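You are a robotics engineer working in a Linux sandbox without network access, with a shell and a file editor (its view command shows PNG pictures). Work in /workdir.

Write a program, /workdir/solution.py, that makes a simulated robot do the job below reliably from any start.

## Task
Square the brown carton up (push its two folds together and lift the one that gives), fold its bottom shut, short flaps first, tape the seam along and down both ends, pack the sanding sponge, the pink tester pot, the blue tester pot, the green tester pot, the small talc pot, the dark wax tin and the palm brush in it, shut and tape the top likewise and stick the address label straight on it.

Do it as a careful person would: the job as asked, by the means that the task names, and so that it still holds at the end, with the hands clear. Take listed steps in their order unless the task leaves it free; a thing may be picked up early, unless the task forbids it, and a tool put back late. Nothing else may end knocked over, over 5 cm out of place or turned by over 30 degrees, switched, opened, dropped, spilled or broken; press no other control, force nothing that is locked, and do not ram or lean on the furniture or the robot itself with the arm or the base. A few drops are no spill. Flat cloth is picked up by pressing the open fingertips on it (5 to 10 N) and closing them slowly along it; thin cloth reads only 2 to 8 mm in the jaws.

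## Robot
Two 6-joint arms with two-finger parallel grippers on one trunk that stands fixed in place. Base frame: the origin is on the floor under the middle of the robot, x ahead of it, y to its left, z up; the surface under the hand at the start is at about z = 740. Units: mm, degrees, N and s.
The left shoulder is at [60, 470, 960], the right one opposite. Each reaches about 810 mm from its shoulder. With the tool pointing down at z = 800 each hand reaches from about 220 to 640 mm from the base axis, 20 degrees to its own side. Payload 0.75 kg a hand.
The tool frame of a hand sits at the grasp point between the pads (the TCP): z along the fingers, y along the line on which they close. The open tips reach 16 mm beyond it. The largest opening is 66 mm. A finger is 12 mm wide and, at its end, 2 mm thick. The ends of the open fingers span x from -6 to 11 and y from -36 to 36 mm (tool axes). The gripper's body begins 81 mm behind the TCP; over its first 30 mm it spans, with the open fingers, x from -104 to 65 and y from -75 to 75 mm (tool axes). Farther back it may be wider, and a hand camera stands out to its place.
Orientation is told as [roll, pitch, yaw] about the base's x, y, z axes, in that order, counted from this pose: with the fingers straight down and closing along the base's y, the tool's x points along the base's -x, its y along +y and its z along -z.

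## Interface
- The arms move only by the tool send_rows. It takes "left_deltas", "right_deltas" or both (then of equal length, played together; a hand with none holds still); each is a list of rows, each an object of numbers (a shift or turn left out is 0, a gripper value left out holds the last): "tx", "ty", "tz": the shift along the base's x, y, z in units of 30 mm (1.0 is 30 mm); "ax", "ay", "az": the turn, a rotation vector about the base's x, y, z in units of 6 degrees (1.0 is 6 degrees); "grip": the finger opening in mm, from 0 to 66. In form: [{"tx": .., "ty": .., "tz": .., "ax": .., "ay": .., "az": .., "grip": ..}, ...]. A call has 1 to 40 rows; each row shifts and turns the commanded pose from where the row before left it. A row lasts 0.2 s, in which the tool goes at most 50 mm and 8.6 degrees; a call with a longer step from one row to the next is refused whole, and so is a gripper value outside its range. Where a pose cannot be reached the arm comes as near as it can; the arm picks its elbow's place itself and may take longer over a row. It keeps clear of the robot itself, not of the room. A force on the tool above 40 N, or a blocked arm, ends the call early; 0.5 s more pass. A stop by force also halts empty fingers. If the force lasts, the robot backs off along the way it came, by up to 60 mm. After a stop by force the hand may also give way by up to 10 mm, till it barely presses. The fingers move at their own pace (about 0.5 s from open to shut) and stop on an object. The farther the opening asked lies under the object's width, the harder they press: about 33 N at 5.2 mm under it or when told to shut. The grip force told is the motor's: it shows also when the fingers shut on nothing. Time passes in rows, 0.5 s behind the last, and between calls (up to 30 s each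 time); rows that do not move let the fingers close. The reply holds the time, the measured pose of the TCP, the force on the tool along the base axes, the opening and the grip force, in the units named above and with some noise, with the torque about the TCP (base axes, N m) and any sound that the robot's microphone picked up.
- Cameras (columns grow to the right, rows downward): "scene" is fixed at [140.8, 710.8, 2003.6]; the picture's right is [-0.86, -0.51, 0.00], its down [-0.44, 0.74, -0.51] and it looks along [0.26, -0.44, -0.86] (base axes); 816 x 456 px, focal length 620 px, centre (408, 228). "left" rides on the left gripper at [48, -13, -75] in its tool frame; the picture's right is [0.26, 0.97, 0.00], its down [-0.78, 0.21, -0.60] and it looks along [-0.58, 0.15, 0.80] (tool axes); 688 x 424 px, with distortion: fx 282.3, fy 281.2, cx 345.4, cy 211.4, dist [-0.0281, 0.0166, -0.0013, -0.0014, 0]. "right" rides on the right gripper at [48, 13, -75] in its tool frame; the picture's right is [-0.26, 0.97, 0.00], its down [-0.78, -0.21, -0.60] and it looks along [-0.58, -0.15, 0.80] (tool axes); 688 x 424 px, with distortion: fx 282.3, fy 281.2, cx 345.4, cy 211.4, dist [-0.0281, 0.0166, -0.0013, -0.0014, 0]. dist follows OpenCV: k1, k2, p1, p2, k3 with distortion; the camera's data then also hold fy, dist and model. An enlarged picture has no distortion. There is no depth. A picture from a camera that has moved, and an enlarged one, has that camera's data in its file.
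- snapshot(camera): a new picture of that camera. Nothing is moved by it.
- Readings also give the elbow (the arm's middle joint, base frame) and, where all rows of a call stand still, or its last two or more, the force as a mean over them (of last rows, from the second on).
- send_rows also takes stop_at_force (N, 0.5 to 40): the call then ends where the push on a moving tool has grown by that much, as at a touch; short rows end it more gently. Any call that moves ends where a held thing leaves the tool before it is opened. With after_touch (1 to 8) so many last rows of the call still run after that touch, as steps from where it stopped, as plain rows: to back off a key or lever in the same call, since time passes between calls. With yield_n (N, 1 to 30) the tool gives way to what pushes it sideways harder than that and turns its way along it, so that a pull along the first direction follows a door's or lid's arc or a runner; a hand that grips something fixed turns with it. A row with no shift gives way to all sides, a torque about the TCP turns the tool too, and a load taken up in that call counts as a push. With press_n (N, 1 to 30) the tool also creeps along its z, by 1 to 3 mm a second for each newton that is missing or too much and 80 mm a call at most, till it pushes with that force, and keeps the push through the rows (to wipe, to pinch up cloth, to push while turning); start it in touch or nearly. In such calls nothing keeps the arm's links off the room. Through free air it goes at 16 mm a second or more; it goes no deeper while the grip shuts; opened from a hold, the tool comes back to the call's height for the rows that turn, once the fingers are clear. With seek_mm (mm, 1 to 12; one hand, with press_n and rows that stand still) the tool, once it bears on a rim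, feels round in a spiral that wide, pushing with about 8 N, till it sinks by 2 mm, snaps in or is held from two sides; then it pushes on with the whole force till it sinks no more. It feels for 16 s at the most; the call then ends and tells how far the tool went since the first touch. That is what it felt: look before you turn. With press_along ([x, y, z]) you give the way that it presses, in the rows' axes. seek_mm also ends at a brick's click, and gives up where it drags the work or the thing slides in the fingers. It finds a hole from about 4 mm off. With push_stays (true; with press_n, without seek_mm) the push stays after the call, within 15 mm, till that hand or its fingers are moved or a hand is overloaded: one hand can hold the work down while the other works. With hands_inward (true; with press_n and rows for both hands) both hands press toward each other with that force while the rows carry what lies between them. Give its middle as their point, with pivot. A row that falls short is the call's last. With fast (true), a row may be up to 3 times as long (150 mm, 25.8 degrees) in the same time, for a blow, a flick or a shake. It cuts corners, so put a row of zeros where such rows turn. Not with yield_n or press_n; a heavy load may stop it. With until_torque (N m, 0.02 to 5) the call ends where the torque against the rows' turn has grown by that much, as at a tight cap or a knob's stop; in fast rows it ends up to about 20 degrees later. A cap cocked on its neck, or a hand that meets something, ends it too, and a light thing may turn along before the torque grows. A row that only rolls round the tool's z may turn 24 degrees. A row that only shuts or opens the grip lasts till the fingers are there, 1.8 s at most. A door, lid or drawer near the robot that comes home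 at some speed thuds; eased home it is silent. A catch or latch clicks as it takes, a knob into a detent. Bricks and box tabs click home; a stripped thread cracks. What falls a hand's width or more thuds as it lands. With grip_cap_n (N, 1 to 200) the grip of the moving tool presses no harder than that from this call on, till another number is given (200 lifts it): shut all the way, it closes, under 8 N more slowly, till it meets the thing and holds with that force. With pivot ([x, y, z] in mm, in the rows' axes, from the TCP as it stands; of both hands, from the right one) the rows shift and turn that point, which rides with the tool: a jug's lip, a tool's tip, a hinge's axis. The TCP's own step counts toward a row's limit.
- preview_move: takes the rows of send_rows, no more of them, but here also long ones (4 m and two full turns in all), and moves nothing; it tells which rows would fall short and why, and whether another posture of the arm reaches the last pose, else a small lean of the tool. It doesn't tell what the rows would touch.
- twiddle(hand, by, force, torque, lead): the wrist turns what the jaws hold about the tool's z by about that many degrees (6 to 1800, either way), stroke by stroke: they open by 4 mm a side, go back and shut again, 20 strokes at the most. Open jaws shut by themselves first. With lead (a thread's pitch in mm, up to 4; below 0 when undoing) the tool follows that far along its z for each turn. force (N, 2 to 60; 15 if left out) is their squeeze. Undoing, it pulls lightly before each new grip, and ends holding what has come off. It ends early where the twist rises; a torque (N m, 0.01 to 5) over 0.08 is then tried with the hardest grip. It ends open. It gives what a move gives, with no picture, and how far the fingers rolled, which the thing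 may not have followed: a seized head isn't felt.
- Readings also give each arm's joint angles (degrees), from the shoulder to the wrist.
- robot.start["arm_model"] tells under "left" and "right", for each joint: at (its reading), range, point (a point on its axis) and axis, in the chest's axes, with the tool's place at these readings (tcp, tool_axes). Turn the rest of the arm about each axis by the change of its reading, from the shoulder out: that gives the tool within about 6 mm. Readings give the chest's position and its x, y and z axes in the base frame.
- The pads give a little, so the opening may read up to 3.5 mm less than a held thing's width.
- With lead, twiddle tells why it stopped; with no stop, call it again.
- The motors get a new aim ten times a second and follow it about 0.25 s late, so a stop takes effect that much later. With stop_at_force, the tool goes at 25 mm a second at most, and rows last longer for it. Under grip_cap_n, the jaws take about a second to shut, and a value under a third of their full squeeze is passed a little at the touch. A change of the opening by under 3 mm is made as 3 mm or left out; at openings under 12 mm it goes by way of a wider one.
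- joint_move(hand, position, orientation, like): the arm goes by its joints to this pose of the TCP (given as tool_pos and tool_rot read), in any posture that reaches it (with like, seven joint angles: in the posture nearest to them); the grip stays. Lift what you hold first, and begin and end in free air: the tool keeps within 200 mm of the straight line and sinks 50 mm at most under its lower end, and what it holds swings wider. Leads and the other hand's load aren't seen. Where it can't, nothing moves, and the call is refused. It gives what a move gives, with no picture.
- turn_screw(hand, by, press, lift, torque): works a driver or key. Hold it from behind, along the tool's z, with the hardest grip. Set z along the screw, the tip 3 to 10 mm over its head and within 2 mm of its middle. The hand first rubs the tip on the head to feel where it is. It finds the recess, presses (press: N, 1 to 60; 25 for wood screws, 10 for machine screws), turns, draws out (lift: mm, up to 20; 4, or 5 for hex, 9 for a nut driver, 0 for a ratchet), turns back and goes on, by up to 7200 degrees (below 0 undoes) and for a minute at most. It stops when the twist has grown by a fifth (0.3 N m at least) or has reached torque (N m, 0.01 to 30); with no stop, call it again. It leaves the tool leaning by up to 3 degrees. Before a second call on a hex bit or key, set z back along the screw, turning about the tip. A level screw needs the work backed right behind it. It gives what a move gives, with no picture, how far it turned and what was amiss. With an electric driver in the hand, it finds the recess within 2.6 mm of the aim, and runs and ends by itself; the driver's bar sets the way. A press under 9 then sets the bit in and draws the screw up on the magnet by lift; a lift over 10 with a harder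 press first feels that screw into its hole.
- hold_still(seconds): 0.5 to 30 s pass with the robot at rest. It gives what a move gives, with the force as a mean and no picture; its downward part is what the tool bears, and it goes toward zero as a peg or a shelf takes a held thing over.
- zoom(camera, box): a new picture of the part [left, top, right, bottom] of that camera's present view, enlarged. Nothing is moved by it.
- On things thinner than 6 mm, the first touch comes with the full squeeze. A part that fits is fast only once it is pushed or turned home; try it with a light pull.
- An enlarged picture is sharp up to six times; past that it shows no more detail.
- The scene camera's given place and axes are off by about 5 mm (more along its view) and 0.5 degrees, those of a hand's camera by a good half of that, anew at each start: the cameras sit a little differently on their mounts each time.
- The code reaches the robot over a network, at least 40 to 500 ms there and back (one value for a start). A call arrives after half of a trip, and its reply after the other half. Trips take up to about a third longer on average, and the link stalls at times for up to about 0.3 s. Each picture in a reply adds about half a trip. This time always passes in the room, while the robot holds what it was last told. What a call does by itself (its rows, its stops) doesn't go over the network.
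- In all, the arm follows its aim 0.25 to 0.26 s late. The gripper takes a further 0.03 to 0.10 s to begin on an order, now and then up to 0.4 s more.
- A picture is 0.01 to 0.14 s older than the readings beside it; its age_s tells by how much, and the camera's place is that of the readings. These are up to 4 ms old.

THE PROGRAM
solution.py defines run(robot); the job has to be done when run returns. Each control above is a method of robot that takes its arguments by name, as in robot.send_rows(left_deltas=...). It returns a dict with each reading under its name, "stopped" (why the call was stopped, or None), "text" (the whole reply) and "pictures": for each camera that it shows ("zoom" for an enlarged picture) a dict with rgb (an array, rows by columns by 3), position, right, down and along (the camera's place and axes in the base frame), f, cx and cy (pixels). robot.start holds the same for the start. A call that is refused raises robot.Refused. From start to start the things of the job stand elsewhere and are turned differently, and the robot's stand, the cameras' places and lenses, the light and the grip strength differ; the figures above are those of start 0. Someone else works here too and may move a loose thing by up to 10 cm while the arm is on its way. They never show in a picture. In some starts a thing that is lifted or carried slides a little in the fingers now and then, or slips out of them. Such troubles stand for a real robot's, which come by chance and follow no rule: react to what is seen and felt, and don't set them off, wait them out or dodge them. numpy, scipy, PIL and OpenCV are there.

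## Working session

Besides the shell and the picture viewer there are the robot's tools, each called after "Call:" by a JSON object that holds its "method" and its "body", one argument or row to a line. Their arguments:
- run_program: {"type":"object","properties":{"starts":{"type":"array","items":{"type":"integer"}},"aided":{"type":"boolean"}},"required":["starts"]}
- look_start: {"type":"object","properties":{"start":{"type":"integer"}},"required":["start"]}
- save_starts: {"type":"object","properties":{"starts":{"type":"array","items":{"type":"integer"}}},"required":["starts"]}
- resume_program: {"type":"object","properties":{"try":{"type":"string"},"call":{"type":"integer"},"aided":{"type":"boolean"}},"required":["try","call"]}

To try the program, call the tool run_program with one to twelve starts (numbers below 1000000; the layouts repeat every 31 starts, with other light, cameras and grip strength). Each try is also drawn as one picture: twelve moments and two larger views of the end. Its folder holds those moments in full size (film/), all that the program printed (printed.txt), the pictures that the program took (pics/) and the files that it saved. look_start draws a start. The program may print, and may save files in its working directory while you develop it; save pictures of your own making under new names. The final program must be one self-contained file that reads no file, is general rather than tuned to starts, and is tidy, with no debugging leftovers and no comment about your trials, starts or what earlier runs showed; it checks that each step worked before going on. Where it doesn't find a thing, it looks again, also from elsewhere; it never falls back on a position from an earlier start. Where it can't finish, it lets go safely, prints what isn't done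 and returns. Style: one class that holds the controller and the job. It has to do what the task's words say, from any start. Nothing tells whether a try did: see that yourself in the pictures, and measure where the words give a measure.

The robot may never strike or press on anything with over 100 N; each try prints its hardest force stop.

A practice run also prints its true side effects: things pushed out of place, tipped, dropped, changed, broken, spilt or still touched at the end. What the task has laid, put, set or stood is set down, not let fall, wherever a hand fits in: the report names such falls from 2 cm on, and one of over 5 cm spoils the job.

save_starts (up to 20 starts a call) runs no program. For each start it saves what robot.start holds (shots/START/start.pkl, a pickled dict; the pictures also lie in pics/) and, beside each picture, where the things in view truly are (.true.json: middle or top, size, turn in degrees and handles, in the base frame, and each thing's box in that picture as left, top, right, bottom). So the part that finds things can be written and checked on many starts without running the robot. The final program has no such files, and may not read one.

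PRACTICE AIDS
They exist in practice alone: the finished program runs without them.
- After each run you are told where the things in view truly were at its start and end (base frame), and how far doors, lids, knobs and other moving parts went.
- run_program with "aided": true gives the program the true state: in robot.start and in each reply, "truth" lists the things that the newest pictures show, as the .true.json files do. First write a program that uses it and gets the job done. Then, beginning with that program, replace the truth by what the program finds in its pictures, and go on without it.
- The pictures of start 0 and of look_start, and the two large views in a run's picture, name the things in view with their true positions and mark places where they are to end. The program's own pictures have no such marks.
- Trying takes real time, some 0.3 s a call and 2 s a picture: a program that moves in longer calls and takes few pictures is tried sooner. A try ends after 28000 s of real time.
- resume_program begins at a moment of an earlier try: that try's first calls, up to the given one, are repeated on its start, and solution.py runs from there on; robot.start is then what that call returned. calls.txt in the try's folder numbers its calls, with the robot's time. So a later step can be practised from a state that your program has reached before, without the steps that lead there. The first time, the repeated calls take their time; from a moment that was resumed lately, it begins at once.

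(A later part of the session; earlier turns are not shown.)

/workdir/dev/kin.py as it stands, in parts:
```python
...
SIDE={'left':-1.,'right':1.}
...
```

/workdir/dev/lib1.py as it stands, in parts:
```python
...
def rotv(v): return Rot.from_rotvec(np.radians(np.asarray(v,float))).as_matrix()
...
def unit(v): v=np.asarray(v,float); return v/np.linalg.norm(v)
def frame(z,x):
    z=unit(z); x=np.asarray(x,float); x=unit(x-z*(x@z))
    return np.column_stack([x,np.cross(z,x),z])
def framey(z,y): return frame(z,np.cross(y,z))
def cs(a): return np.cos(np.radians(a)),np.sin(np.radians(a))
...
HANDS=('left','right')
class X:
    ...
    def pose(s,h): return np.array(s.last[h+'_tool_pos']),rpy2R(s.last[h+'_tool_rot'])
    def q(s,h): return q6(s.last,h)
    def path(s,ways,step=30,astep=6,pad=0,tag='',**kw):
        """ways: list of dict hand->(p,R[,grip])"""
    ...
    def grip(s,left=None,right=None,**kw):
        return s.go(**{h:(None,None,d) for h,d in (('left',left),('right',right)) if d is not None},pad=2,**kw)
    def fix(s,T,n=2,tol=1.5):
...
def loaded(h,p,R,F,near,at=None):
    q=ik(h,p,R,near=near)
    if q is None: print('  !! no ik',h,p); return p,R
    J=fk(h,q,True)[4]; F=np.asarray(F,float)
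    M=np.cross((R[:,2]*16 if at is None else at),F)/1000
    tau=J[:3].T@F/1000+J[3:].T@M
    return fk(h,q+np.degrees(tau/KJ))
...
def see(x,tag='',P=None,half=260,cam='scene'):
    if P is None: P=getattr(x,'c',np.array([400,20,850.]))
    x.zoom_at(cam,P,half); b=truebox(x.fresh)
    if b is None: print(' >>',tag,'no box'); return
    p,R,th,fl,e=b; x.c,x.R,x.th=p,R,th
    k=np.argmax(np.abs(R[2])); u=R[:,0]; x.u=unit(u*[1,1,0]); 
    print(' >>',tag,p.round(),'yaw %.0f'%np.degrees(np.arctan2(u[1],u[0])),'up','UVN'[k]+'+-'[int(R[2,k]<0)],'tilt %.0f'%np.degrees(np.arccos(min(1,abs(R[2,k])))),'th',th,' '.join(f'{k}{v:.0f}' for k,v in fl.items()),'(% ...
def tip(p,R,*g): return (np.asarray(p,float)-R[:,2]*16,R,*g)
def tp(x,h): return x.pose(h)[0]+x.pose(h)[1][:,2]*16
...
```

```bash
cd /workdir; ls; ls dev runs; cat dev/kin.py dev/lib1.py
```

```text
dev
pics
runs
shots
solution.py
start0
tmp
dev:
L.py
an1.py
an2.py
e.py
e1.py
kin.py
lay.py
lib0.py
lib1.py
mk.sh
mont.py
ops.py
ortho.py
sq.py

runs:
002_start9
003_start3
004_start3
005_start1
006_start18
007_start11
008_start14
009_start9
010_start9
011_start9
012_start9
013_start9
014_start9
015_start9
016_start9
017_start17
018_start17
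019_start9
020_start9
021_start9
022_start9
import numpy as np
from scipy.spatial.transform import Rotation as Rot
SIDE={'left':-1.,'right':1.}
SH={'left':np.array([60.,470,960]),'right':np.array([60.,-470,960])}
L1,L2,L3,OFF=305.9,300.,200.,11.25
LO=np.array([-175,-104,2,-175,-105,-175.]); HI=np.array([175,70,178,175,126,175.])
def rx(a):
    c,s=np.cos(np.radians(a)),np.sin(np.radians(a)); return np.array([[1,0,0],[0,c,-s],[0,s,c]])
def ry(a):
    c,s=np.cos(np.radians(a)),np.sin(np.radians(a)); return np.array([[c,0,s],[0,1,0],[-s,0,c]])
def rz(a):
    c,s=np.cos(np.radians(a)),np.sin(np.radians(a)); return np.array([[c,-s,0],[s,c,0],[0,0,1]])
def fk(h,q,full=False):
    s=SIDE[h]; A=rz(s*q[0]); e=SH[h]+A@ry(q[1]+OFF)[:,2]*L1
    B=A@ry(q[1]+q[2]); w=e+B[:,2]*L2
    C=B@rz(s*q[3]); D=C@ry(q[4]); R=D@rz(s*q[5]); p=w+R[:,2]*L3
    if full:
        ax=[s*A[:,2],A[:,1],A[:,1],s*B[:,2],C[:,1],s*D[:,2]]; pt=[SH[h],SH[h],e,w,w,w]
        J=np.array([np.r_[np.cross(a,p-o),a] for a,o in zip(ax,pt)]).T
        return p,R,e,w,J
    return p,R
def ik(h,p,R,flip=False,near=None):
    s=SIDE[h]; w=np.asarray(p,float)-R[:,2]*L3-SH[h]
    q0=np.degrees(np.arctan2(w[1],w[0])); r=np.hypot(w[0],w[1]); d=np.hypot(r,w[2])
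    c=(d*d-L1*L1-L2*L2)/(2*L1*L2)
    if abs(c)>1: return None
    g=np.arccos(c); a=np.degrees(np.arctan2(r,w[2])-np.arctan2(L2*np.sin(g),L1+L2*np.cos(g)))
    q1=a-OFF; q2=np.degrees(g)+OFF
    M=(rz(q0)@ry(q1+q2)).T@R
    b=np.degrees(np.arccos(np.clip(M[2,2],-1,1)))
    u=np.degrees(np.arctan2(M[1,2],M[0,2])); v=np.degrees(np.arctan2(M[2,1],-M[2,0]))
    w180=lambda x:(x+180)%360-180
    A=np.array([s*q0,q1,q2,s*u,b,s*v]); B=np.array([s*q0,q1,q2,w180(s*u+180),-b,w180(s*v+180)])
    if near is not None:
        for Q in (A,B): Q[[3,5]]=near[[3,5]]+w180(Q[[3,5]]-near[[3,5]])
        return A if np.abs(A-near).sum()<=np.abs(B-near).sum() else B
    return B if flip else A
def margin(q): return -99 if q is None else float(np.min(np.minimum(q-LO,HI-q)))
def q6(r,h): return np.delete(np.array(r[h+'_joint angles'],float),2)
import pickle, time, cv2
R0=np.diag([-1.,1.,-1.]); EX,EY,EZ=np.eye(3)
def rpy2R(r): return Rot.from_euler('xyz',r,degrees=True).as_matrix()@R0
def R2rpy(R): return Rot.from_matrix(R@R0.T).as_euler('xyz',degrees=True)
def rotv(v): return Rot.from_rotvec(np.radians(np.asarray(v,float))).as_matrix()
def vrot(R): return np.degrees(Rot.from_matrix(R).as_rotvec())
def unit(v): v=np.asarray(v,float); return v/np.linalg.norm(v)
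def frame(z,x):
    z=unit(z); x=np.asarray(x,float); x=unit(x-z*(x@z))
    return np.column_stack([x,np.cross(z,x),z])
def framey(z,y): return frame(z,np.cross(y,z))
def cs(a): return np.cos(np.radians(a)),np.sin(np.radians(a))
np.set_printoptions(precision=1,suppress=True,linewidth=200)
HANDS=('left','right')
class X:
    def __init__(s,robot):
        s.r=robot; s.last=robot.start; s.truth={}; s.note(robot.start); s.verbose=True
        if 'left_tool_pos' not in s.last: s.last=robot.send_rows(left_deltas=[{}])
        s.cmd={h:s.pose(h) for h in HANDS}
        s.scene=robot.start.get('pictures',{}).get('scene')
    def note(s,r):
        s.fresh={t['name']:t for t in r.get('truth',[])}
        s.truth.update(s.fresh)
    def pose(s,h): return np.array(s.last[h+'_tool_pos']),rpy2R(s.last[h+'_tool_rot'])
    def q(s,h): return q6(s.last,h)
    def path(s,ways,step=30,astep=6,pad=0,tag='',**kw):
        """ways: list of dict hand->(p,R[,grip])"""
        if isinstance(ways,dict): ways=[ways]
        hs=[h for h in HANDS if any(h in w for w in ways)]
        cur={h:s.cmd[h] for h in hs}; seq=[]; qn={h:s.q(h) for h in hs}
        for w in ways:
            n=w.get('n',1); T={}
            for h in hs:
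                t=w.get(h,(None,None)); p0,Ra=cur[h]
                p=p0 if t[0] is None else np.asarray(t[0],float); R=Ra if t[1] is None else t[1]
                T[h]=(p-p0,vrot(R@Ra.T),t[2] if len(t)>2 else None)
                n=max(n,int(np.ceil(np.linalg.norm(T[h][0])/w.get('step',step)-1e-6)),int(np.ceil(np.linalg.norm(T[h][1])/astep-1e-6)))
            for i in range(1,n+1):
                seq.append({h:(cur[h][0]+T[h][0]*i/n,rotv(T[h][1]*i/n)@cur[h][1],T[h][2]) for h in hs})
            cur={h:seq[-1][h][:2] for h in hs}
        seq+=[{h:(*cur[h],None) for h in hs}]*pad
        warned=set()
        for k,e in enumerate(seq):
            for h in hs:
                q=ik(h,*e[h][:2],near=qn[h])
                if margin(q)<0 and h not in warned: print('  !! IK',h,k,e[h][0],q); warned.add(h)
                if q is not None: qn[h]=q
        for i in range(0,len(seq),40):
            part=seq[i:i+40]; rows={}
            for h in hs:
                p0,Ra=s.cmd[h]; rows[h]=[]
                for e in part:
                    p,R,g=e[h]; d=(p-p0)/30; a=vrot(R@Ra.T)/6
                    row={k:float(v) for k,v in zip(('tx','ty','tz','ax','ay','az'),(*d,*a)) if abs(v)>1e-7}
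                    if g is not None: row['grip']=float(g)
                    rows[h].append(row); p0,Ra=p,R
            r=s.r.send_rows(**{h+'_deltas':v for h,v in rows.items()},**kw)
            s.last=r
            if r['stopped']:
                import re
                m=re.search(r'row (\d+)',r['stopped']); k=int(m.group(1))-1 if m else len(part)-1
                for h in hs:
                    a=s.cmd[h][0] if k==0 else part[k-1][h][0]; b=part[k][h][0]; p=s.pose(h)[0]
                    if np.linalg.norm(b-a)>1e-6: d=unit(b-a); s.cmd[h]=(a+d*((p-a)@d),part[k][h][1])
                    else: s.cmd[h]=part[k][h][:2]
                break
            for h in hs: s.cmd[h]=part[-1][h][:2]
        if s.verbose:
            for h in hs:
                p,R=s.pose(h); t=s.cmd[h]
                print(f"{tag} t={r['time_s']} {h[0]}",p,'err',p-t[0],vrot(R@t[1].T),'F',r[h+'_contact_force'],'gap',r[h+'_finger_gap'],np.round(s.q(h)).astype(int),(r['stopped'] or '')[:90])
        return r
    def go(s,left=None,right=None,**kw):
        return s.path([{h:t for h,t in (('left',left),('right',right)) if t is not None}],**kw)
    def by(s,left=None,right=None,**kw):
        return s.go(**{h:(s.cmd[h][0]+np.asarray(d,float),None) for h,d in (('left',left),('right',right)) if d is not None},**kw)
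    def grip(s,left=None,right=None,**kw):
        return s.go(**{h:(None,None,d) for h,d in (('left',left),('right',right)) if d is not None},pad=2,**kw)
    def fix(s,T,n=2,tol=1.5):
        v=s.verbose; s.verbose=False
        for _ in range(n):
            W={}
            for h,(p,R) in T.items():
                pm,Rm=s.pose(h); e=np.asarray(p)-pm; a=vrot(R@Rm.T)
                if np.linalg.norm(e)>tol or np.linalg.norm(a)>0.7: W[h]=(s.cmd[h][0]+e,rotv(a)@s.cmd[h][1])
            if not W: break
            s.path([W])
        s.verbose=v
    def snap(s,c):
        r=s.r.snapshot(camera=c); s.note(r)
        if c=='scene': s.scene=r['pictures']['scene']
        return r['pictures'][c]
    def zoom_at(s,c,P,half):
        if c=='scene':
            if s.scene is None: s.snap('scene')
            cam=s.scene; H,W=456,816
        else:
            p,R=s.pose(c); g=SIDE[c]; H,W=424,688
            cam=dict(position=p+R@[48,13*g,-75],right=R@[-.26*g,.97,0],down=R@[-.78,-.21*g,-.6],along=R@[-.58,-.15*g,.8],f=282,cx=345,cy=211)
        d=np.asarray(P,float)-cam['position']; z=d@cam['along']
        u=cam['cx']+cam['f']*(d@cam['right'])/z; v=cam['cy']+cam['f']*(d@cam['down'])/z
        hh=min(half*cam['f']/z,H/2); hw=hh*W/H
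        u=np.clip(u,hw,W-hw); v=np.clip(v,hh,H-hh)
        r=s.r.zoom(camera=c,box=[int(max(0,u-hw)),int(max(0,v-hh)),int(min(W,u+hw)),int(min(H,v+hh))]); s.note(r); return r['pictures']['zoom']
    def state(s,tag='',P=None,half=220):
        if P is None: s.snap('scene')
        else: s.zoom_at('scene',P,half)
        c=s.fresh.get('brown carton')
        print(' >>',tag,c and (c['centre'],c['yaw'],c['tilt']),{k[13:].replace(' flap','').replace('bottom','b').replace('top','t'):t['now'] for k,t in sorted(s.fresh.items()) if 'now' in t and k.startswith('brown')})
def lookpose(h,g,d,dist,x):
    """hand pose whose camera sees g from direction d (camera->g); x: rough tool x"""
    s=SIDE[h]; al=unit([-0.58,-0.15*s,0.80]); up=np.array([0.78,0.21*s,0.6]); t=unit(al+0.35*up)
    A=frame(t,EX); B=frame(d,x); R=B@A.T
    return np.asarray(g,float)-unit(d)*dist-R@[48,13*s,-75],R
KJ=np.array([80,235,280,60,200,40.])
def loaded(h,p,R,F,near,at=None):
    q=ik(h,p,R,near=near)
    if q is None: print('  !! no ik',h,p); return p,R
    J=fk(h,q,True)[4]; F=np.asarray(F,float)
    M=np.cross((R[:,2]*16 if at is None else at),F)/1000
    tau=J[:3].T@F/1000+J[3:].T@M
    return fk(h,q+np.degrees(tau/KJ))
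def jlog(x,h):
    q=x.q(h); J=fk(h,q,True)[4].copy(); J[:3]/=1000
    tau=J.T@np.r_[x.last[h+'_contact_force'],x.last[h+'_wrist_torque']]
    qc=ik(h,*x.cmd[h],near=q)
    return f"{h[0]} e {qc-q if qc is not None else None} tau {tau} F {x.last[h+'_contact_force']}"
def flatc(x):
    t=x.truth['brown carton inside']; u=np.array([*cs(t['yaw']),0]); v=np.cross(EZ,u)
    c=np.array(t['top'])+49.5*v; c[2]=740
    return c,u,v
def truebox(T):
    """box frame from truth parts: centre, R=[U,V(top),N], theta, flap angles"""
    th=90.
    for k,g in (('left',0),('right',0),('back',1)):
        t=T.get(f'brown carton {k} wall')
        if t: th=180-t['now'] if g else t['now']
    c,s=cs(th); e=np.array([c,0,s]); V=EY; m=e*85
    W={'front':(np.zeros(3),EZ),'back':(e*170,-EZ),'left':(-120*EX+m,np.array([s,0,-c])),'right':(120*EX+m,-np.array([s,0,-c]))}
    A=[];B=[];fl={}
    for k,(p,n) in W.items():
        t=T.get('brown carton' if k=='front' else f'brown carton {k} wall')
        if t: A.append(p-n*1.8-m); B.append(t['centre'])
        for e2,sg in (('bottom',-1),('top',1)):
            t=T.get(f'brown carton {k} {e2} flap')
            if t:
                h=p+V*sg*(55.5 if k in('front','back') else 52); a,b=cs(t['now']); d=V*sg*a+n*b; o=V*sg*b-n*a
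                A+=[h+d*42.5+o*1.8-m,h-m]; B+=[t['centre'],t['pivot']]; fl[k[0]+e2[0]]=t['now']
    if len(A)<3: return None
    A=np.array(A);B=np.array(B,float)
    R=Rot.align_vectors(B-B.mean(0),A-A.mean(0))[0].as_matrix(); p=B.mean(0)-R@A.mean(0)
    return p,R,th,fl,np.abs(A@R.T+p-B).max()
def see(x,tag='',P=None,half=260,cam='scene'):
    if P is None: P=getattr(x,'c',np.array([400,20,850.]))
    x.zoom_at(cam,P,half); b=truebox(x.fresh)
    if b is None: print(' >>',tag,'no box'); return
    p,R,th,fl,e=b; x.c,x.R,x.th=p,R,th
    k=np.argmax(np.abs(R[2])); u=R[:,0]; x.u=unit(u*[1,1,0]); 
    print(' >>',tag,p.round(),'yaw %.0f'%np.degrees(np.arctan2(u[1],u[0])),'up','UVN'[k]+'+-'[int(R[2,k]<0)],'tilt %.0f'%np.degrees(np.arccos(min(1,abs(R[2,k])))),'th',th,' '.join(f'{k}{v:.0f}' for k,v in fl.items()),'(%.0f)'%e if e>3 else '',(x.last.get('stopped') or '')[:70])
def tip(p,R,*g): return (np.asarray(p,float)-R[:,2]*16,R,*g)
def tp(x,h): return x.pose(h)[0]+x.pose(h)[1][:,2]*16
def iks(h,p,R):
    return [np.round(q).astype(int) if q is not None else None for q in (ik(h,p,R),ik(h,p,R,True))]
```

```bash
cd /workdir; cat dev/sq.py dev/ops.py dev/e.py dev/mk.sh dev/L.py dev/mont.py
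```

```text
def RY(tilt,d,sg):
    a,b=cs(tilt); return framey(-EZ*a+d*b,sg*d)
def RX(tilt,d,sg):
    a,b=cs(tilt); return frame(-EZ*a+d*b,sg*d)
def wall(x):
    f=x.fresh
    for k,g in (('left',lambda a:a),('right',lambda a:a),('back',lambda a:180-a)):
        if f'brown carton {k} wall' in f: return g(f[f'brown carton {k} wall']['now'])
def square(x,over=135,hold=0,V=-30):
    tip=lambda p,R,y=0: (p-R[:,2]*16-R[:,1]*y,R)
    tp=lambda h,y=0: x.pose(h)[0]+x.pose(h)[1]@[0,y,16]
    c,u,v=flatc(x)
    def RLf(t,roll): return RX(t,u,1)@rz(roll)
    RL=RLf(18,0); RR=RY(5,-u,1); Y=0
    tl=c-140*u+V*v; tr=c+308*u+V*v
    x.go(left=(*tip(tl+100*EZ,RL),0),right=(*tip(tr+100*EZ,RR,Y),0))
    x.go(left=tip(tl+45*EZ,RL),right=tip(tr+45*EZ,RR,Y))
    x.fix({'left':tip(tl+40*EZ,RL),'right':tip(tr+40*EZ,RR,Y)})
    x.by(left=[0,0,-20],right=[0,0,-20],step=7)
    for h in HANDS:
        x.by(**{h:[0,0,-40]},step=4,stop_at_force=7)
    A=tp('left'); C=tp('right',Y); print(A,C); A=c-124*u+V*v+EZ*(A[2]-740); C=c+292*u+V*v+EZ*(C[2]-740)
    def sq(F,th,tl=(18,0),tr=5,lift=None,pad=2,sh=0,left=True,dz=0,**kw):
        ca,sa=cs(th); Cn=C+u*(170*(ca-1)+sh)+EZ*(dz+(170*sa if lift is None else lift)); An=A+u*sh
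        d=unit(Cn-An)
        return x.go(left=loaded('left',*tip(An,RLf(*tl)),d*F,x.q('left')) if left is True else left,right=loaded('right',*tip(Cn,RY(tr,-u,1),Y),-d*F,x.q('right')),step=8,pad=pad)
    def show(tag):
        x.zoom_at('scene',c+100*u+[0,0,60],260)
        a=wall(x); b=x.fresh.get('brown carton',{})
        l,r=tp('left'),tp('right',Y)
        print(tag,'ang',a,b.get('centre'),b.get('tilt'),'L',np.array([(l-c)@u,(l-c)@v,l[2]]),'R',np.array([(r-c)@u,(r-c)@v,r[2]]),x.last['left_contact_force'][1],x.last['right_contact_force'][1:],(x.last.get('stopped') or '')[:60])
        return a
    sq(0,0); sq(8,0)
    for F in (12,15,18,22,25,28):
        sq(F,0,lift=25,pad=4)
        if show(F)>4: break
    else: return
    for F,th,tl_,tr_,sh in ((14,14,(18,0),5,0),(10,22,(18,0),5,5),(7,35,(22,0),5,20),(5,50,(32,90),10,50),(4,70,(42,90),15,85),(4,90,(50,90),15,110)):
        sq(F,th,tl_,tr_,sh=sh)
        if th>40: show((F,th))
    sq(3,100,(50,90),15,sh=110,dz=-12); show(100)
    x.by(left=-u*60+EZ*30,step=10); show('left off')
    x.by(left=-u*110+EZ*100)
    for th in (110,120,over):
        sq(1,th,tr=20,sh=110,left=None,dz=-15); show(th)
    if hold: x.r.hold_still(seconds=hold)
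    for th in (120,105,90):
        sq(0,th,tr=20,sh=110,left=None,dz=-12); show(th)
    sq(0,80,tr=20,sh=110,left=None,dz=-12); show(80)
    x.by(right=u*50,step=6); show('free')
    x.r.hold_still(seconds=5); show('later')
def hand(s,u,line,e,sg):
    a,b=cs(e); return framey(-s*u*a+np.cross(line,u)*b,sg*line)
def squeeze(x,T,F):
    """T: hand->(tip point,R)"""
    d=unit(T['right'][0]-T['left'][0])
    return {h:loaded(h,*tip(*T[h]),-SIDE[h]*d*F,x.q(h)) for h in HANDS}
def stand(x,goal,yaw):
    c,u=x.c.copy(),x.u; c[2]=827
    def T(c,u,phi,out,up=0):
        M=rotv(u*phi)
        return {h:(c+M@(EZ*45)+SIDE[h]*(124+out)*u+EZ*up,M@hand(SIDE[h],u,EZ,22,SIDE[h])) for h in HANDS}
    tt=lambda D,*g:{h:tip(*D[h],*g) for h in HANDS}
    x.path([{h:(x.cmd[h][0]+[0,-SIDE[h]*40,100],None) for h in HANDS}])
    x.path([tt(T(c,u,0,60,110),44),tt(T(c,u,0,25))],astep=8)
    x.fix(tt(T(c,u,0,22)))
    x.path([squeeze(x,T(c,u,0,0),0),squeeze(x,T(c,u,0,0),7)],step=8,pad=2); see(x,'pinched')
    print('d',np.linalg.norm(tp(x,'left')-tp(x,'right')))
    y0=np.degrees(np.arctan2(u[1],u[0])); W=[]
    for k,(phi,z) in enumerate(((0,850),(-15,885),(-30,910),(-45,922),(-60,922),(-75,915),(-90,900))):
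        f=k/6; cc=c*(1-f)+np.array([*goal,0])*f; cc[2]=z; uu=np.array([*cs(y0*(1-f)+yaw*f),0])
        W.append(squeeze(x,T(cc,uu,phi,0),7))
    x.path(W,step=15,astep=5); see(x,'turned')
    cc[2]=876; x.path([squeeze(x,T(cc,uu,-90,0),7)],step=6,pad=2); see(x,'down')
    x.path([tt(T(cc,uu,-90,0)),tt(T(cc,uu,-90,30))],step=8); see(x,'free')
def shorts(x,H,end=140):
    c,u=x.c.copy(),x.u; c[2]=H-3.5
    def T(a,tilt,out=0,r=62):
        ca,sa=cs(a); D={}
        for h in HANDS:
            s=SIDE[h]; p=c+s*u*(120-r*sa+4*ca+out)+EZ*(r*ca+4*sa); ct,st=cs(tilt)
            D[h]=tip(p,frame(-EZ*ct-s*u*st,s*u),0)
        return D
    x.path([T(0,55,50)],astep=8); x.fix({h:t[:2] for h,t in T(0,55,22).items()})
    x.path([T(a,t) for a,t in ((0,55),(20,52),(40,48),(60,44),(75,40),(90,36))],step=10,pad=2); see(x,'90')
    x.path([T(a,t) for a,t in ((105,31),(120,26),(end,22))],step=10,pad=4); see(x,'over')
    print(x.last['left_contact_force'],x.last['right_contact_force'])
    x.path([T(a,t) for a,t in ((120,26),(100,31),(70,35))],step=10)
    x.by(left=-u*90+EZ*70,right=u*90+EZ*70); see(x,'rest')
def run(robot):
    x=X(robot); x.verbose=False
    see(x,'start')
    stand(x,(410,10),-85)
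    shorts(x,936.5)
#!/bin/bash
cd /workdir; cat dev/kin.py dev/lib1.py "$@" > solution.py
for _f in ('kin','lib1','sq'): exec(open(f'/workdir/dev/{_f}.py').read())
import sys
from PIL import Image, ImageDraw
def mont(files,out,cols=2,w=None):
    ims=[Image.open(f).convert('RGB') for f in files]
    if w: ims=[i.resize((w,int(i.height*w/i.width)),Image.LANCZOS) for i in ims]
    W=max(i.width for i in ims); H=max(i.height for i in ims)
    rows=(len(ims)+cols-1)//cols
    M=Image.new('RGB',(W*cols,H*rows))
    d=ImageDraw.Draw(M)
    for k,i in enumerate(ims):
        M.paste(i,((k%cols)*W,(k//cols)*H)); 
        d.rectangle([(k%cols)*W,(k//cols)*H,(k%cols)*W+100,(k//cols)*H+12],fill=(0,0,0))
        d.text(((k%cols)*W+2,(k//cols)*H),files[k].split('/')[-1],fill=(255,255,0))
    M.save(out)
if __name__=='__main__':
    a=sys.argv[1:]; cols=2; w=None
    while a[0].startswith('-'):
        if a[0]=='-c': cols=int(a[1])
        if a[0]=='-w': w=int(a[1])
        a=a[2:]
    mont(a,'/workdir/tmp/m.png',cols,w)
```

View /workdir/start0/pics/000_scene.png

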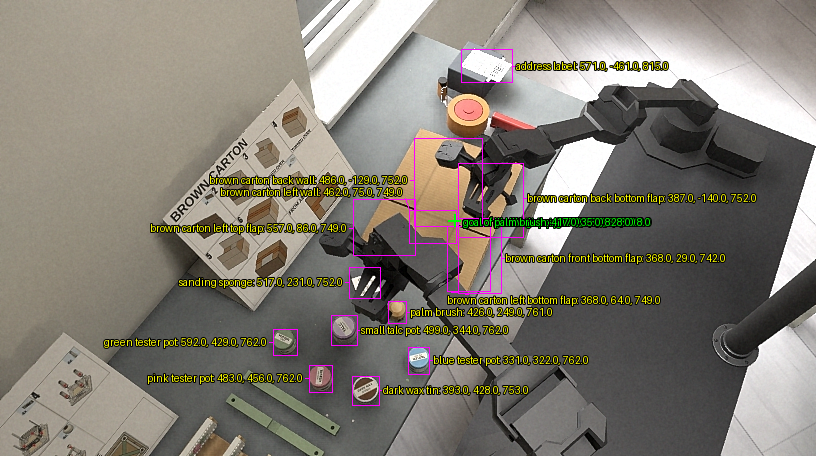

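```bash
cd /workdir; cat > dev/ops.py <<'EOF'
def hand(s,u,line,e,sg):
    a,b=cs(e); return framey(-s*u*a+np.cross(line,u)*b,sg*line)
def squeeze(x,T,F):
    """T: hand->(tip point,R)"""
    d=unit(T['right'][0]-T['left'][0])
    return {h:loaded(h,*tip(*T[h]),-SIDE[h]*d*F,x.q(h)) for h in HANDS}
def dist(x): return np.linalg.norm(tp(x,'left')-tp(x,'right'))
def row(d=(0,0,0),a=(0,0,0)): return {k:float(v) for k,v in zip(('tx','ty','tz','ax','ay','az'),(*(np.asarray(d)/30),*(np.asarray(a)/6)))}
def resync(x):
    for h in HANDS: x.cmd[h]=x.pose(h)
def rep(x,tag):
    print(tag,'t',x.last['time_s'],'L',tp(x,'left'),'R',tp(x,'right'),'d %.0f'%dist(x),x.last['left_contact_force'],x.last['right_contact_force'],x.last.get('stopped'))
EOF
cat > dev/e.py <<'EOF'
def run(robot):
    x=X(robot); x.verbose=False
    see(x,'start')
    c,u=x.c.copy(),x.u; c[2]=827
    def T(c,u,phi,out,up=0):
        M=rotv(u*phi)
        return {h:(c+M@(EZ*35)+SIDE[h]*(124+out)*u+EZ*up,M@hand(SIDE[h],u,EZ,22,SIDE[h])) for h in HANDS}
    tt=lambda D,*g:{h:tip(*D[h],*g) for h in HANDS}
    x.path([{h:(x.cmd[h][0]+[0,-SIDE[h]*40,100],None) for h in HANDS}])
    x.path([tt(T(c,u,0,60,110),44),tt(T(c,u,0,25))],astep=8)
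    x.fix(tt(T(c,u,0,14)),n=3); rep(x,'near')
    def carry(rows,F=4):
        mid=(tp(x,'left')+tp(x,'right'))/2
        x.last=robot.send_rows(left_deltas=rows,right_deltas=rows,press_n=F,hands_inward=True,pivot=[float(v) for v in mid-x.pose('right')[0]])
    carry([{}]*10); rep(x,'pinch'); print(x.last['text'][:900]); see(x)
    carry([{}]*10); rep(x,'pinch'); see(x)
    carry([row([0,0,10])]*4); rep(x,'up'); see(x)
    carry([row([0,0,6],u*-5)]*9); rep(x,'45'); see(x)
    carry([row([0,0,-4],u*-5)]*9); rep(x,'90'); see(x)
EOF
dev/mk.sh dev/sq.py dev/ops.py dev/e.py
```

```text
(no output)
```

Call:
{"method": "resume_program", "body": {
  "try": "021_start9",
  "call": 57,
  "aided": true
}}

```text
start 9: the program ran to its end; ended at 87 s after 17 calls; force stops 0; side effects: kit carton back top is still touched; picture: runs/023_start9/film.png
truly, at the start (base frame, mm): brown carton middle [427.0, 141.0, 742.0], turned -87.0 degrees; sanding sponge middle [427.0, 377.0, 752.0], turned 69.0 degrees; brown carton inside top [377.0, 139.0, 828.0], turned -87.0 degrees; pink tester pot middle [332.0, 340.0, 762.0], turned -96.0 degrees; blue tester pot middle [435.0, 478.0, 762.0], turned 137.0 degrees; green tester pot middle [331.0, 558.0, 762.0], turned 155.0 degrees; small talc pot middle [517.0, 519.0, 762.0], turned -69.0 degrees; dark wax tin middle [302.0, 414.0, 753.0], turned -56.0 degrees; palm brush middle [270.0, 278.0, 761.0], turned 70.0 degrees; address label middle [518.0, -369.0, 815.0], turned -87.0 degrees; brown carton back bottom flap middle [337.0, -34.0, 752.0], turned to 0.0 degrees (shut 90.0, open 0.0); brown carton front bottom flap middle [328.0, 136.0, 742.0], turned to 0.0 degrees (shut 90.0, open 0.0); brown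 carton left bottom flap middle [330.0, 171.0, 749.0], turned to 0.0 degrees (shut 90.0, open 0.0); brown carton back wall middle [436.0, -28.0, 752.0], turned to 178.0 degrees (shut 90.0, open 0.0); brown carton left wall middle [425.0, 176.0, 749.0], turned to 2.0 degrees (shut 90.0, open 0.0); brown carton back top flap middle [534.0, -23.0, 752.0], turned to 0.0 degrees (shut 90.0, open 0.0)
truly, at the end (base frame, mm): brown carton middle [352.0, 35.0, 742.0], turned -73.0 degrees; sanding sponge middle [427.0, 377.0, 752.0], turned 69.0 degrees; pink tester pot middle [332.0, 340.0, 762.0], turned -96.0 degrees; blue tester pot middle [435.0, 478.0, 762.0], turned 137.0 degrees; green tester pot middle [331.0, 558.0, 762.0], turned 155.0 degrees; small talc pot middle [517.0, 519.0, 762.0], turned -69.0 degrees; dark wax tin middle [302.0, 414.0, 753.0], turned -56.0 degrees; palm brush middle [270.0, 278.0, 761.0], turned 70.0 degrees; address label middle [518.0, -369.0, 815.0], turned -87.0 degrees; brown carton left top flap middle [416.0, 151.0, 824.0], turned to -0.0 degrees (shut 90.0, open 0.0); brown carton back wall middle [368.0, -20.0, 905.0], turned to 109.8 degrees (shut 90.0, open 0.0); brown carton left wall middle [325.0, 124.0, 824.0], turned to 70.2 degrees (shut 90.0, open 0.0); brown carton right wall middle [395.0, -109.0, 823.0], turned to 70.2 degrees (shut 90.0, open 0.0); brown carton back top flap middle [463.0, 8.0, 905.0], turned to 0.2 degrees (shut 90.0, open 0.0); brown carton right top flap middle [486.0, -82.0, 823.0], turned to 0.0 degrees (shut 90.0, open 0.0); brown carton right bottom flap middle [304.0, -137.0, 823.0], turned to -0.6 degrees (shut 90.0, open 0.0)
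truly, parts that move: brown carton back bottom flap turns from 90 (shut) to 0 (open) degrees: 0 at the start, 0 to 0 on the way, 0 at the end; brown carton front bottom flap turns from 90 (shut) to 0 (open) degrees: 0 at the start, 0 to 1.1 on the way, 1.1 at the end; brown carton left bottom flap turns from 90 (shut) to 0 (open) degrees: 0 at the start, 0 to 0 on the way, 0 at the end; brown carton back wall turns from 90 (shut) to 0 (open) degrees: 178 at the start, 88.8 to 178 on the way, 109.8 at the end; brown carton left wall turns from 90 (shut) to 0 (open) degrees: 2 at the start, 2 to 91.2 on the way, 70.2 at the end; brown carton back top flap turns from 90 (shut) to 0 (open) degrees: 0 at the start, 0 to 0.2 on the way, 0.2 at the end; brown carton right wall turns from 90 (shut) to 0 (open) degrees: 87.9 at the start, 70.2 to 91.2 on the way, 70.2 at the end; brown carton right bottom flap turns from 90 (shut) to 0 (open) degrees: -0.6 at the start, -0.6 to -0.6 on the way, -0.6 at the end
 >> start [424.  20. 829.] yaw -80 up N+ tilt 0 th 87.9 fb1 lb0 lt0 rb-1  
near t 73.8 L [400.2 155.4 861. ] R [ 451.2 -117.1  866.4] d 277 [1.5, -0.1, 4.7] [-2.8, -4.7, 13.0] None
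pinch t 76.5 L [401.9 151.8 860.2] R [ 454.  -116.5  866.6] d 273 [-2.2, 2.8, 4.5] [-5.3, -9.6, 15.5] None
time_s: 76.5
left_tool_pos: [393.4, 165.3, 860.2]
left_tool_rot: [-90.1, -0.1, 32.2]
left_contact_force: [-2.2, 2.8, 4.5]
left_mean force: [-3.66, 3.89, 5.18]
left_wrist_torque: [-0.02, -0.01, 0.01]
left_finger_gap: 43.9
left_gripper_force: 0.0
left_joint angles: [30.9, 38.4, 0.0, 135.6, 152.9, 84.7, -87.4]
left_elbow: [259.9, 349.7, 1157.8]
right_tool_pos: [450.4, -132.1, 866.4]
right_tool_rot: [90.6, 0.1, -13.1]
right_contact_force: [-5.3, -9.6, 15.5]
right_mean force: [-5.04, -8.04, 15.85]
right_wrist_torque: [-1.44, 0.28, -0.13]
right_finger_gap: 43.9
right_gripper_force: 0.2
right_joint angles: [22.5, 43.4, 0.0, 112.1, 123.3, 76.6, -69.7]
right_elbow: [289.8, -373.9, 1137.0]
left joints allow a turn about the tool's z of: [80.0, -260.0]
right joints allow a turn about the tool's z of: [240.0, -100.0]
chest position: [-0.3, -0.1, 960.0]
chest axes: [[1.0, 0.0, 0.0003], [0.0, 1.0, 0.0
 >>  [427.  12. 828.] yaw -80 up N+ tilt 0 th 84.6 lb0 lt0 rb-1 rt-0  
pinch t 79.3 L [402.1 151.7 860.2] R [ 454.5 -116.4  866.6] d 273 [-5.1, 4.2, 5.6] [-4.1, -8.2, 15.4] None
 >>  [428.  12. 828.] yaw -80 up N+ tilt 0 th 84.7 lb0 lt0 rb-1 rt-0  
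up t 81.0 L [405.9 151.9 889. ] R [ 453.2 -114.1  882.3] d 270 [2.0, 3.7, -10.2] [7.1, -3.1, -8.6] None
 >>  [430.  11. 851.] yaw -81 up N+ tilt 2 th 91.2 lb0 lt0 rb-1 rt-0  
45 t 83.7 L [407.7 150.  938.9] R [ 455.3 -116.9  934. ] d 271 [-2.4, 9.0, -7.1] [3.1, -7.9, -6.5] None
 >>  [408.   6. 902.] yaw -81 up N+ tilt 40 th 85.2 lb0 lt0 rb-1 rt-0  
90 t 86.6 L [399.8 124.4 911. ] R [433.2 -82.7 912.6] d 210 [-4.9, 2.2, 3.2] [-8.4, -3.0, 1.8] None
 >>  [360.   7. 824.] yaw -73 up N+ tilt 0 th 70.2 bt0 lt-0 rb-1 rt0
```

```bash
cd /workdir; ls runs/023_start9/pics runs/023_start9/film; python3 dev/mont.py -c 2 -w 700 runs/023_start9/pics/*zoom*.png
```

```text
runs/023_start9/film:
00_65s.png
01_65s.png
02_66s.png
03_66s.png
04_71s.png
05_71s.png
06_76s.png
07_76s.png
08_84s.png
09_84s.png
10_87s.png
11_87s.png

runs/023_start9/pics:
071_zoom.json
071_zoom.png
072_scene.json
072_scene.png
073_zoom.json
073_zoom.png
082_zoom.json
082_zoom.png
084_zoom.json
084_zoom.png
086_zoom.json
086_zoom.png
089_zoom.json
089_zoom.png
091_zoom.json
091_zoom.png
```

View /workdir/tmp/m.png

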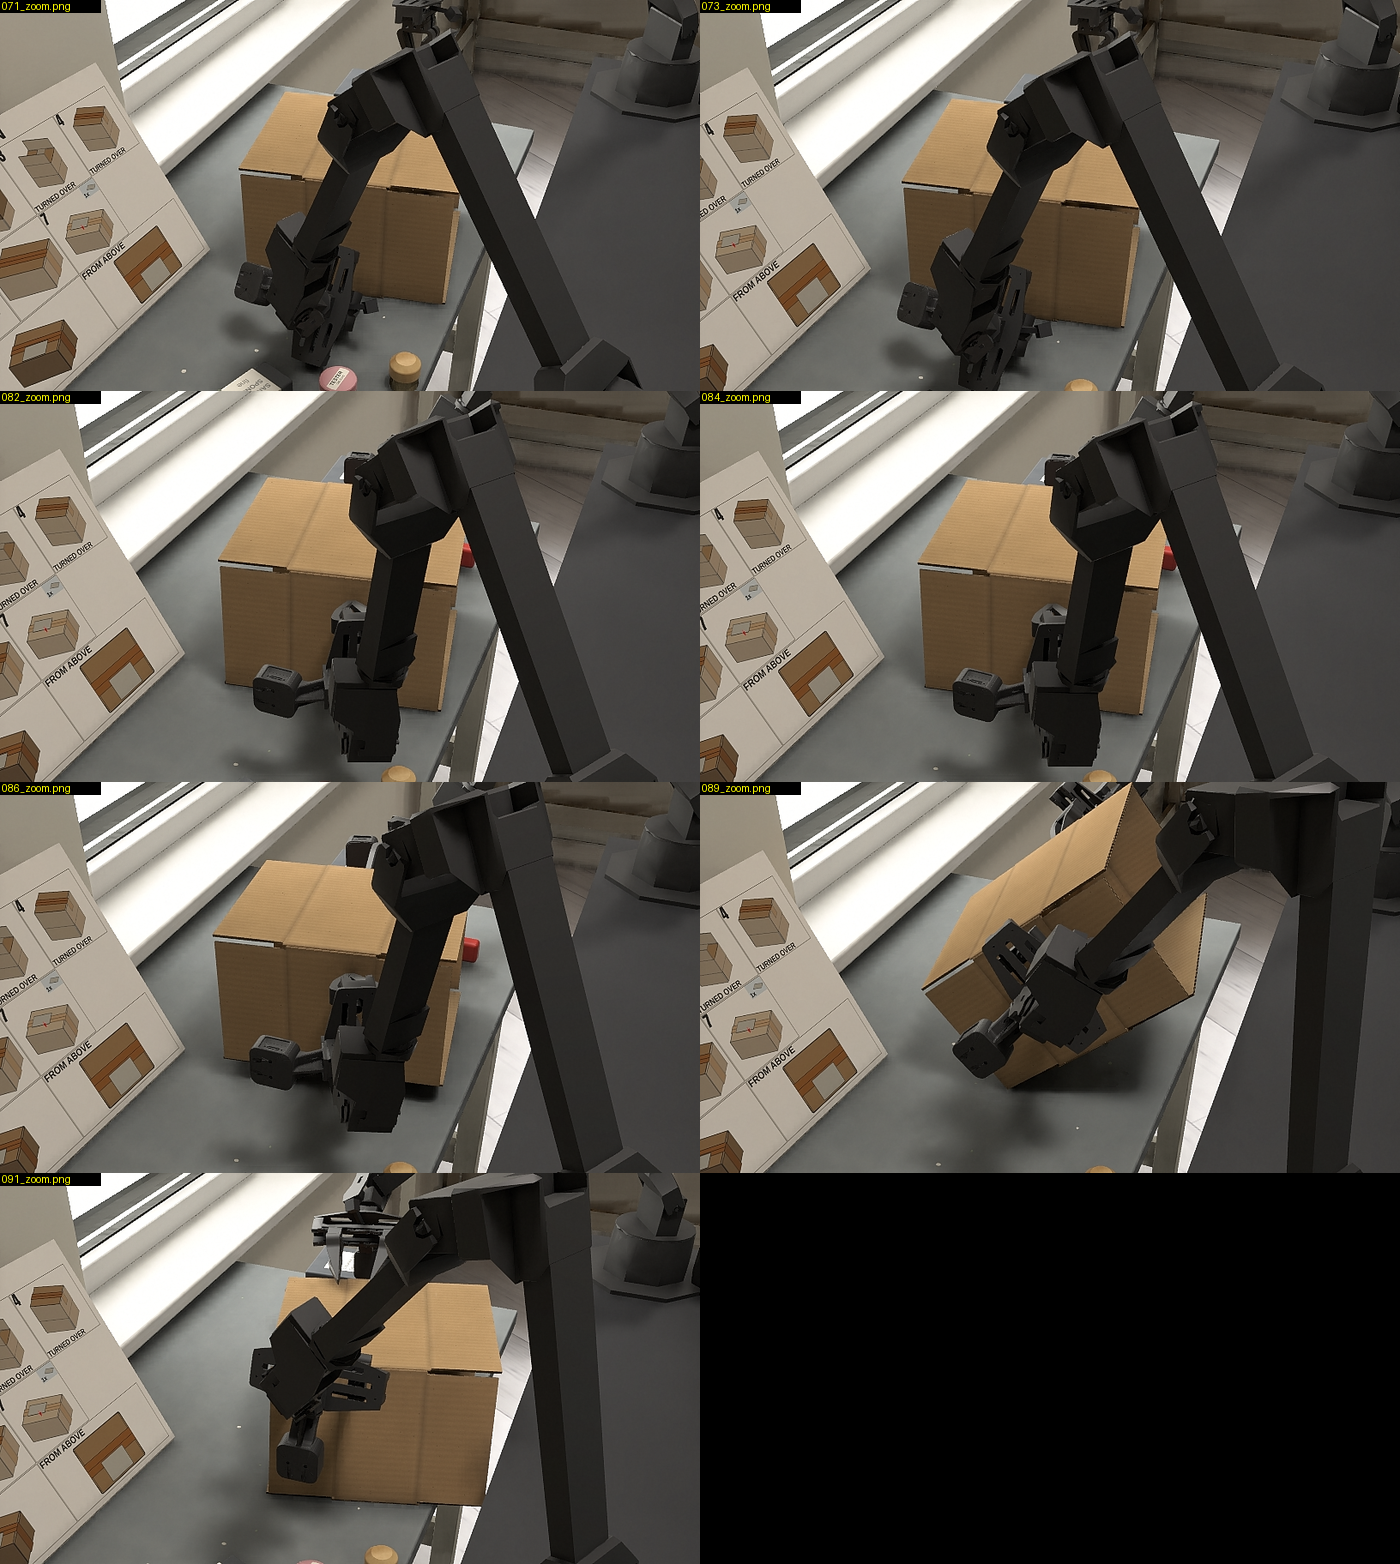

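```bash
cd /workdir; cat >> dev/ops.py <<'EOF'
def flaphold(c,yaw,phi,t=35,splay=0,back=0,N=20,deep=45):
    """hand poses on the two short flaps facing the robot; box turned by phi about u"""
    u=np.array([*cs(yaw),0]); v=np.cross(EZ,u); M=rotv(-u*phi); D={}
    for h in HANDS:
        s=SIDE[h]; S=rotv(EZ*s*splay); a,b=cs(t); z=v*a-EZ*b
        R=S@frame(z,-EZ); p=s*122*u-52*v+EZ*N+S@(-(85-deep)*v-z*back)
        D[h]=tip(c+M@p,M@R)
    return D
def G(D,g): return {h:(*D[h][:2],g) for h in D}
def stand2(x,goal,yaw,t=35,splay=20):
    c=x.c.copy(); c[2]=828; y0=np.degrees(np.arctan2(x.u[1],x.u[0]))
    up=lambda D,d:{h:(D[h][0]+d,D[h][1]) for h in D}
    x.path([G(up(flaphold(c,y0,0,t+25,back=90),EZ*70),56),flaphold(c,y0,0,t,back=80)],astep=8)
    x.fix(flaphold(c,y0,0,t,back=75)); see(x,'before')
    x.path([flaphold(c,y0,0,t)],step=12); x.fix(flaphold(c,y0,0,t),n=1); rep(x,'at')
    x.grip(0,0); rep(x,'held'); print(x.last['left_finger_gap'],x.last['right_finger_gap']); see(x,'held')
    W=[]
    for phi in (0,15,30,45,60,75,90):
        f=phi/90; cc=c*(1-f)+np.array([*goal,0])*f; a,b=cs(phi); cc[2]=740+140*b+88*a+25
        W.append(flaphold(cc,y0*(1-f)+yaw*f,phi,t,splay*f))
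    x.path(W[:4],step=15,astep=5); see(x,'45')
    x.path(W[4:],step=15,astep=5); x.fix(W[-1]); see(x,'90'); rep(x,'90')
    cc[2]=880; x.path([flaphold(cc,yaw,90,t,splay)],step=6); x.fix(flaphold(cc,yaw,90,t,splay),n=1); see(x,'down'); rep(x,'down')
    x.grip(40,40); x.path([flaphold(cc,yaw,90,t,splay,back=70)],step=15); see(x,'free')
EOF
cat > dev/e.py <<'EOF'
def run(robot):
    x=X(robot); x.verbose=False
    see(x,'start')
    x.path([{h:(x.cmd[h][0]+[0,-SIDE[h]*40,160],None) for h in HANDS}])
    stand2(x,(370,10),-88)
EOF
dev/mk.sh dev/sq.py dev/ops.py dev/e.py
```

```text
(no output)
```

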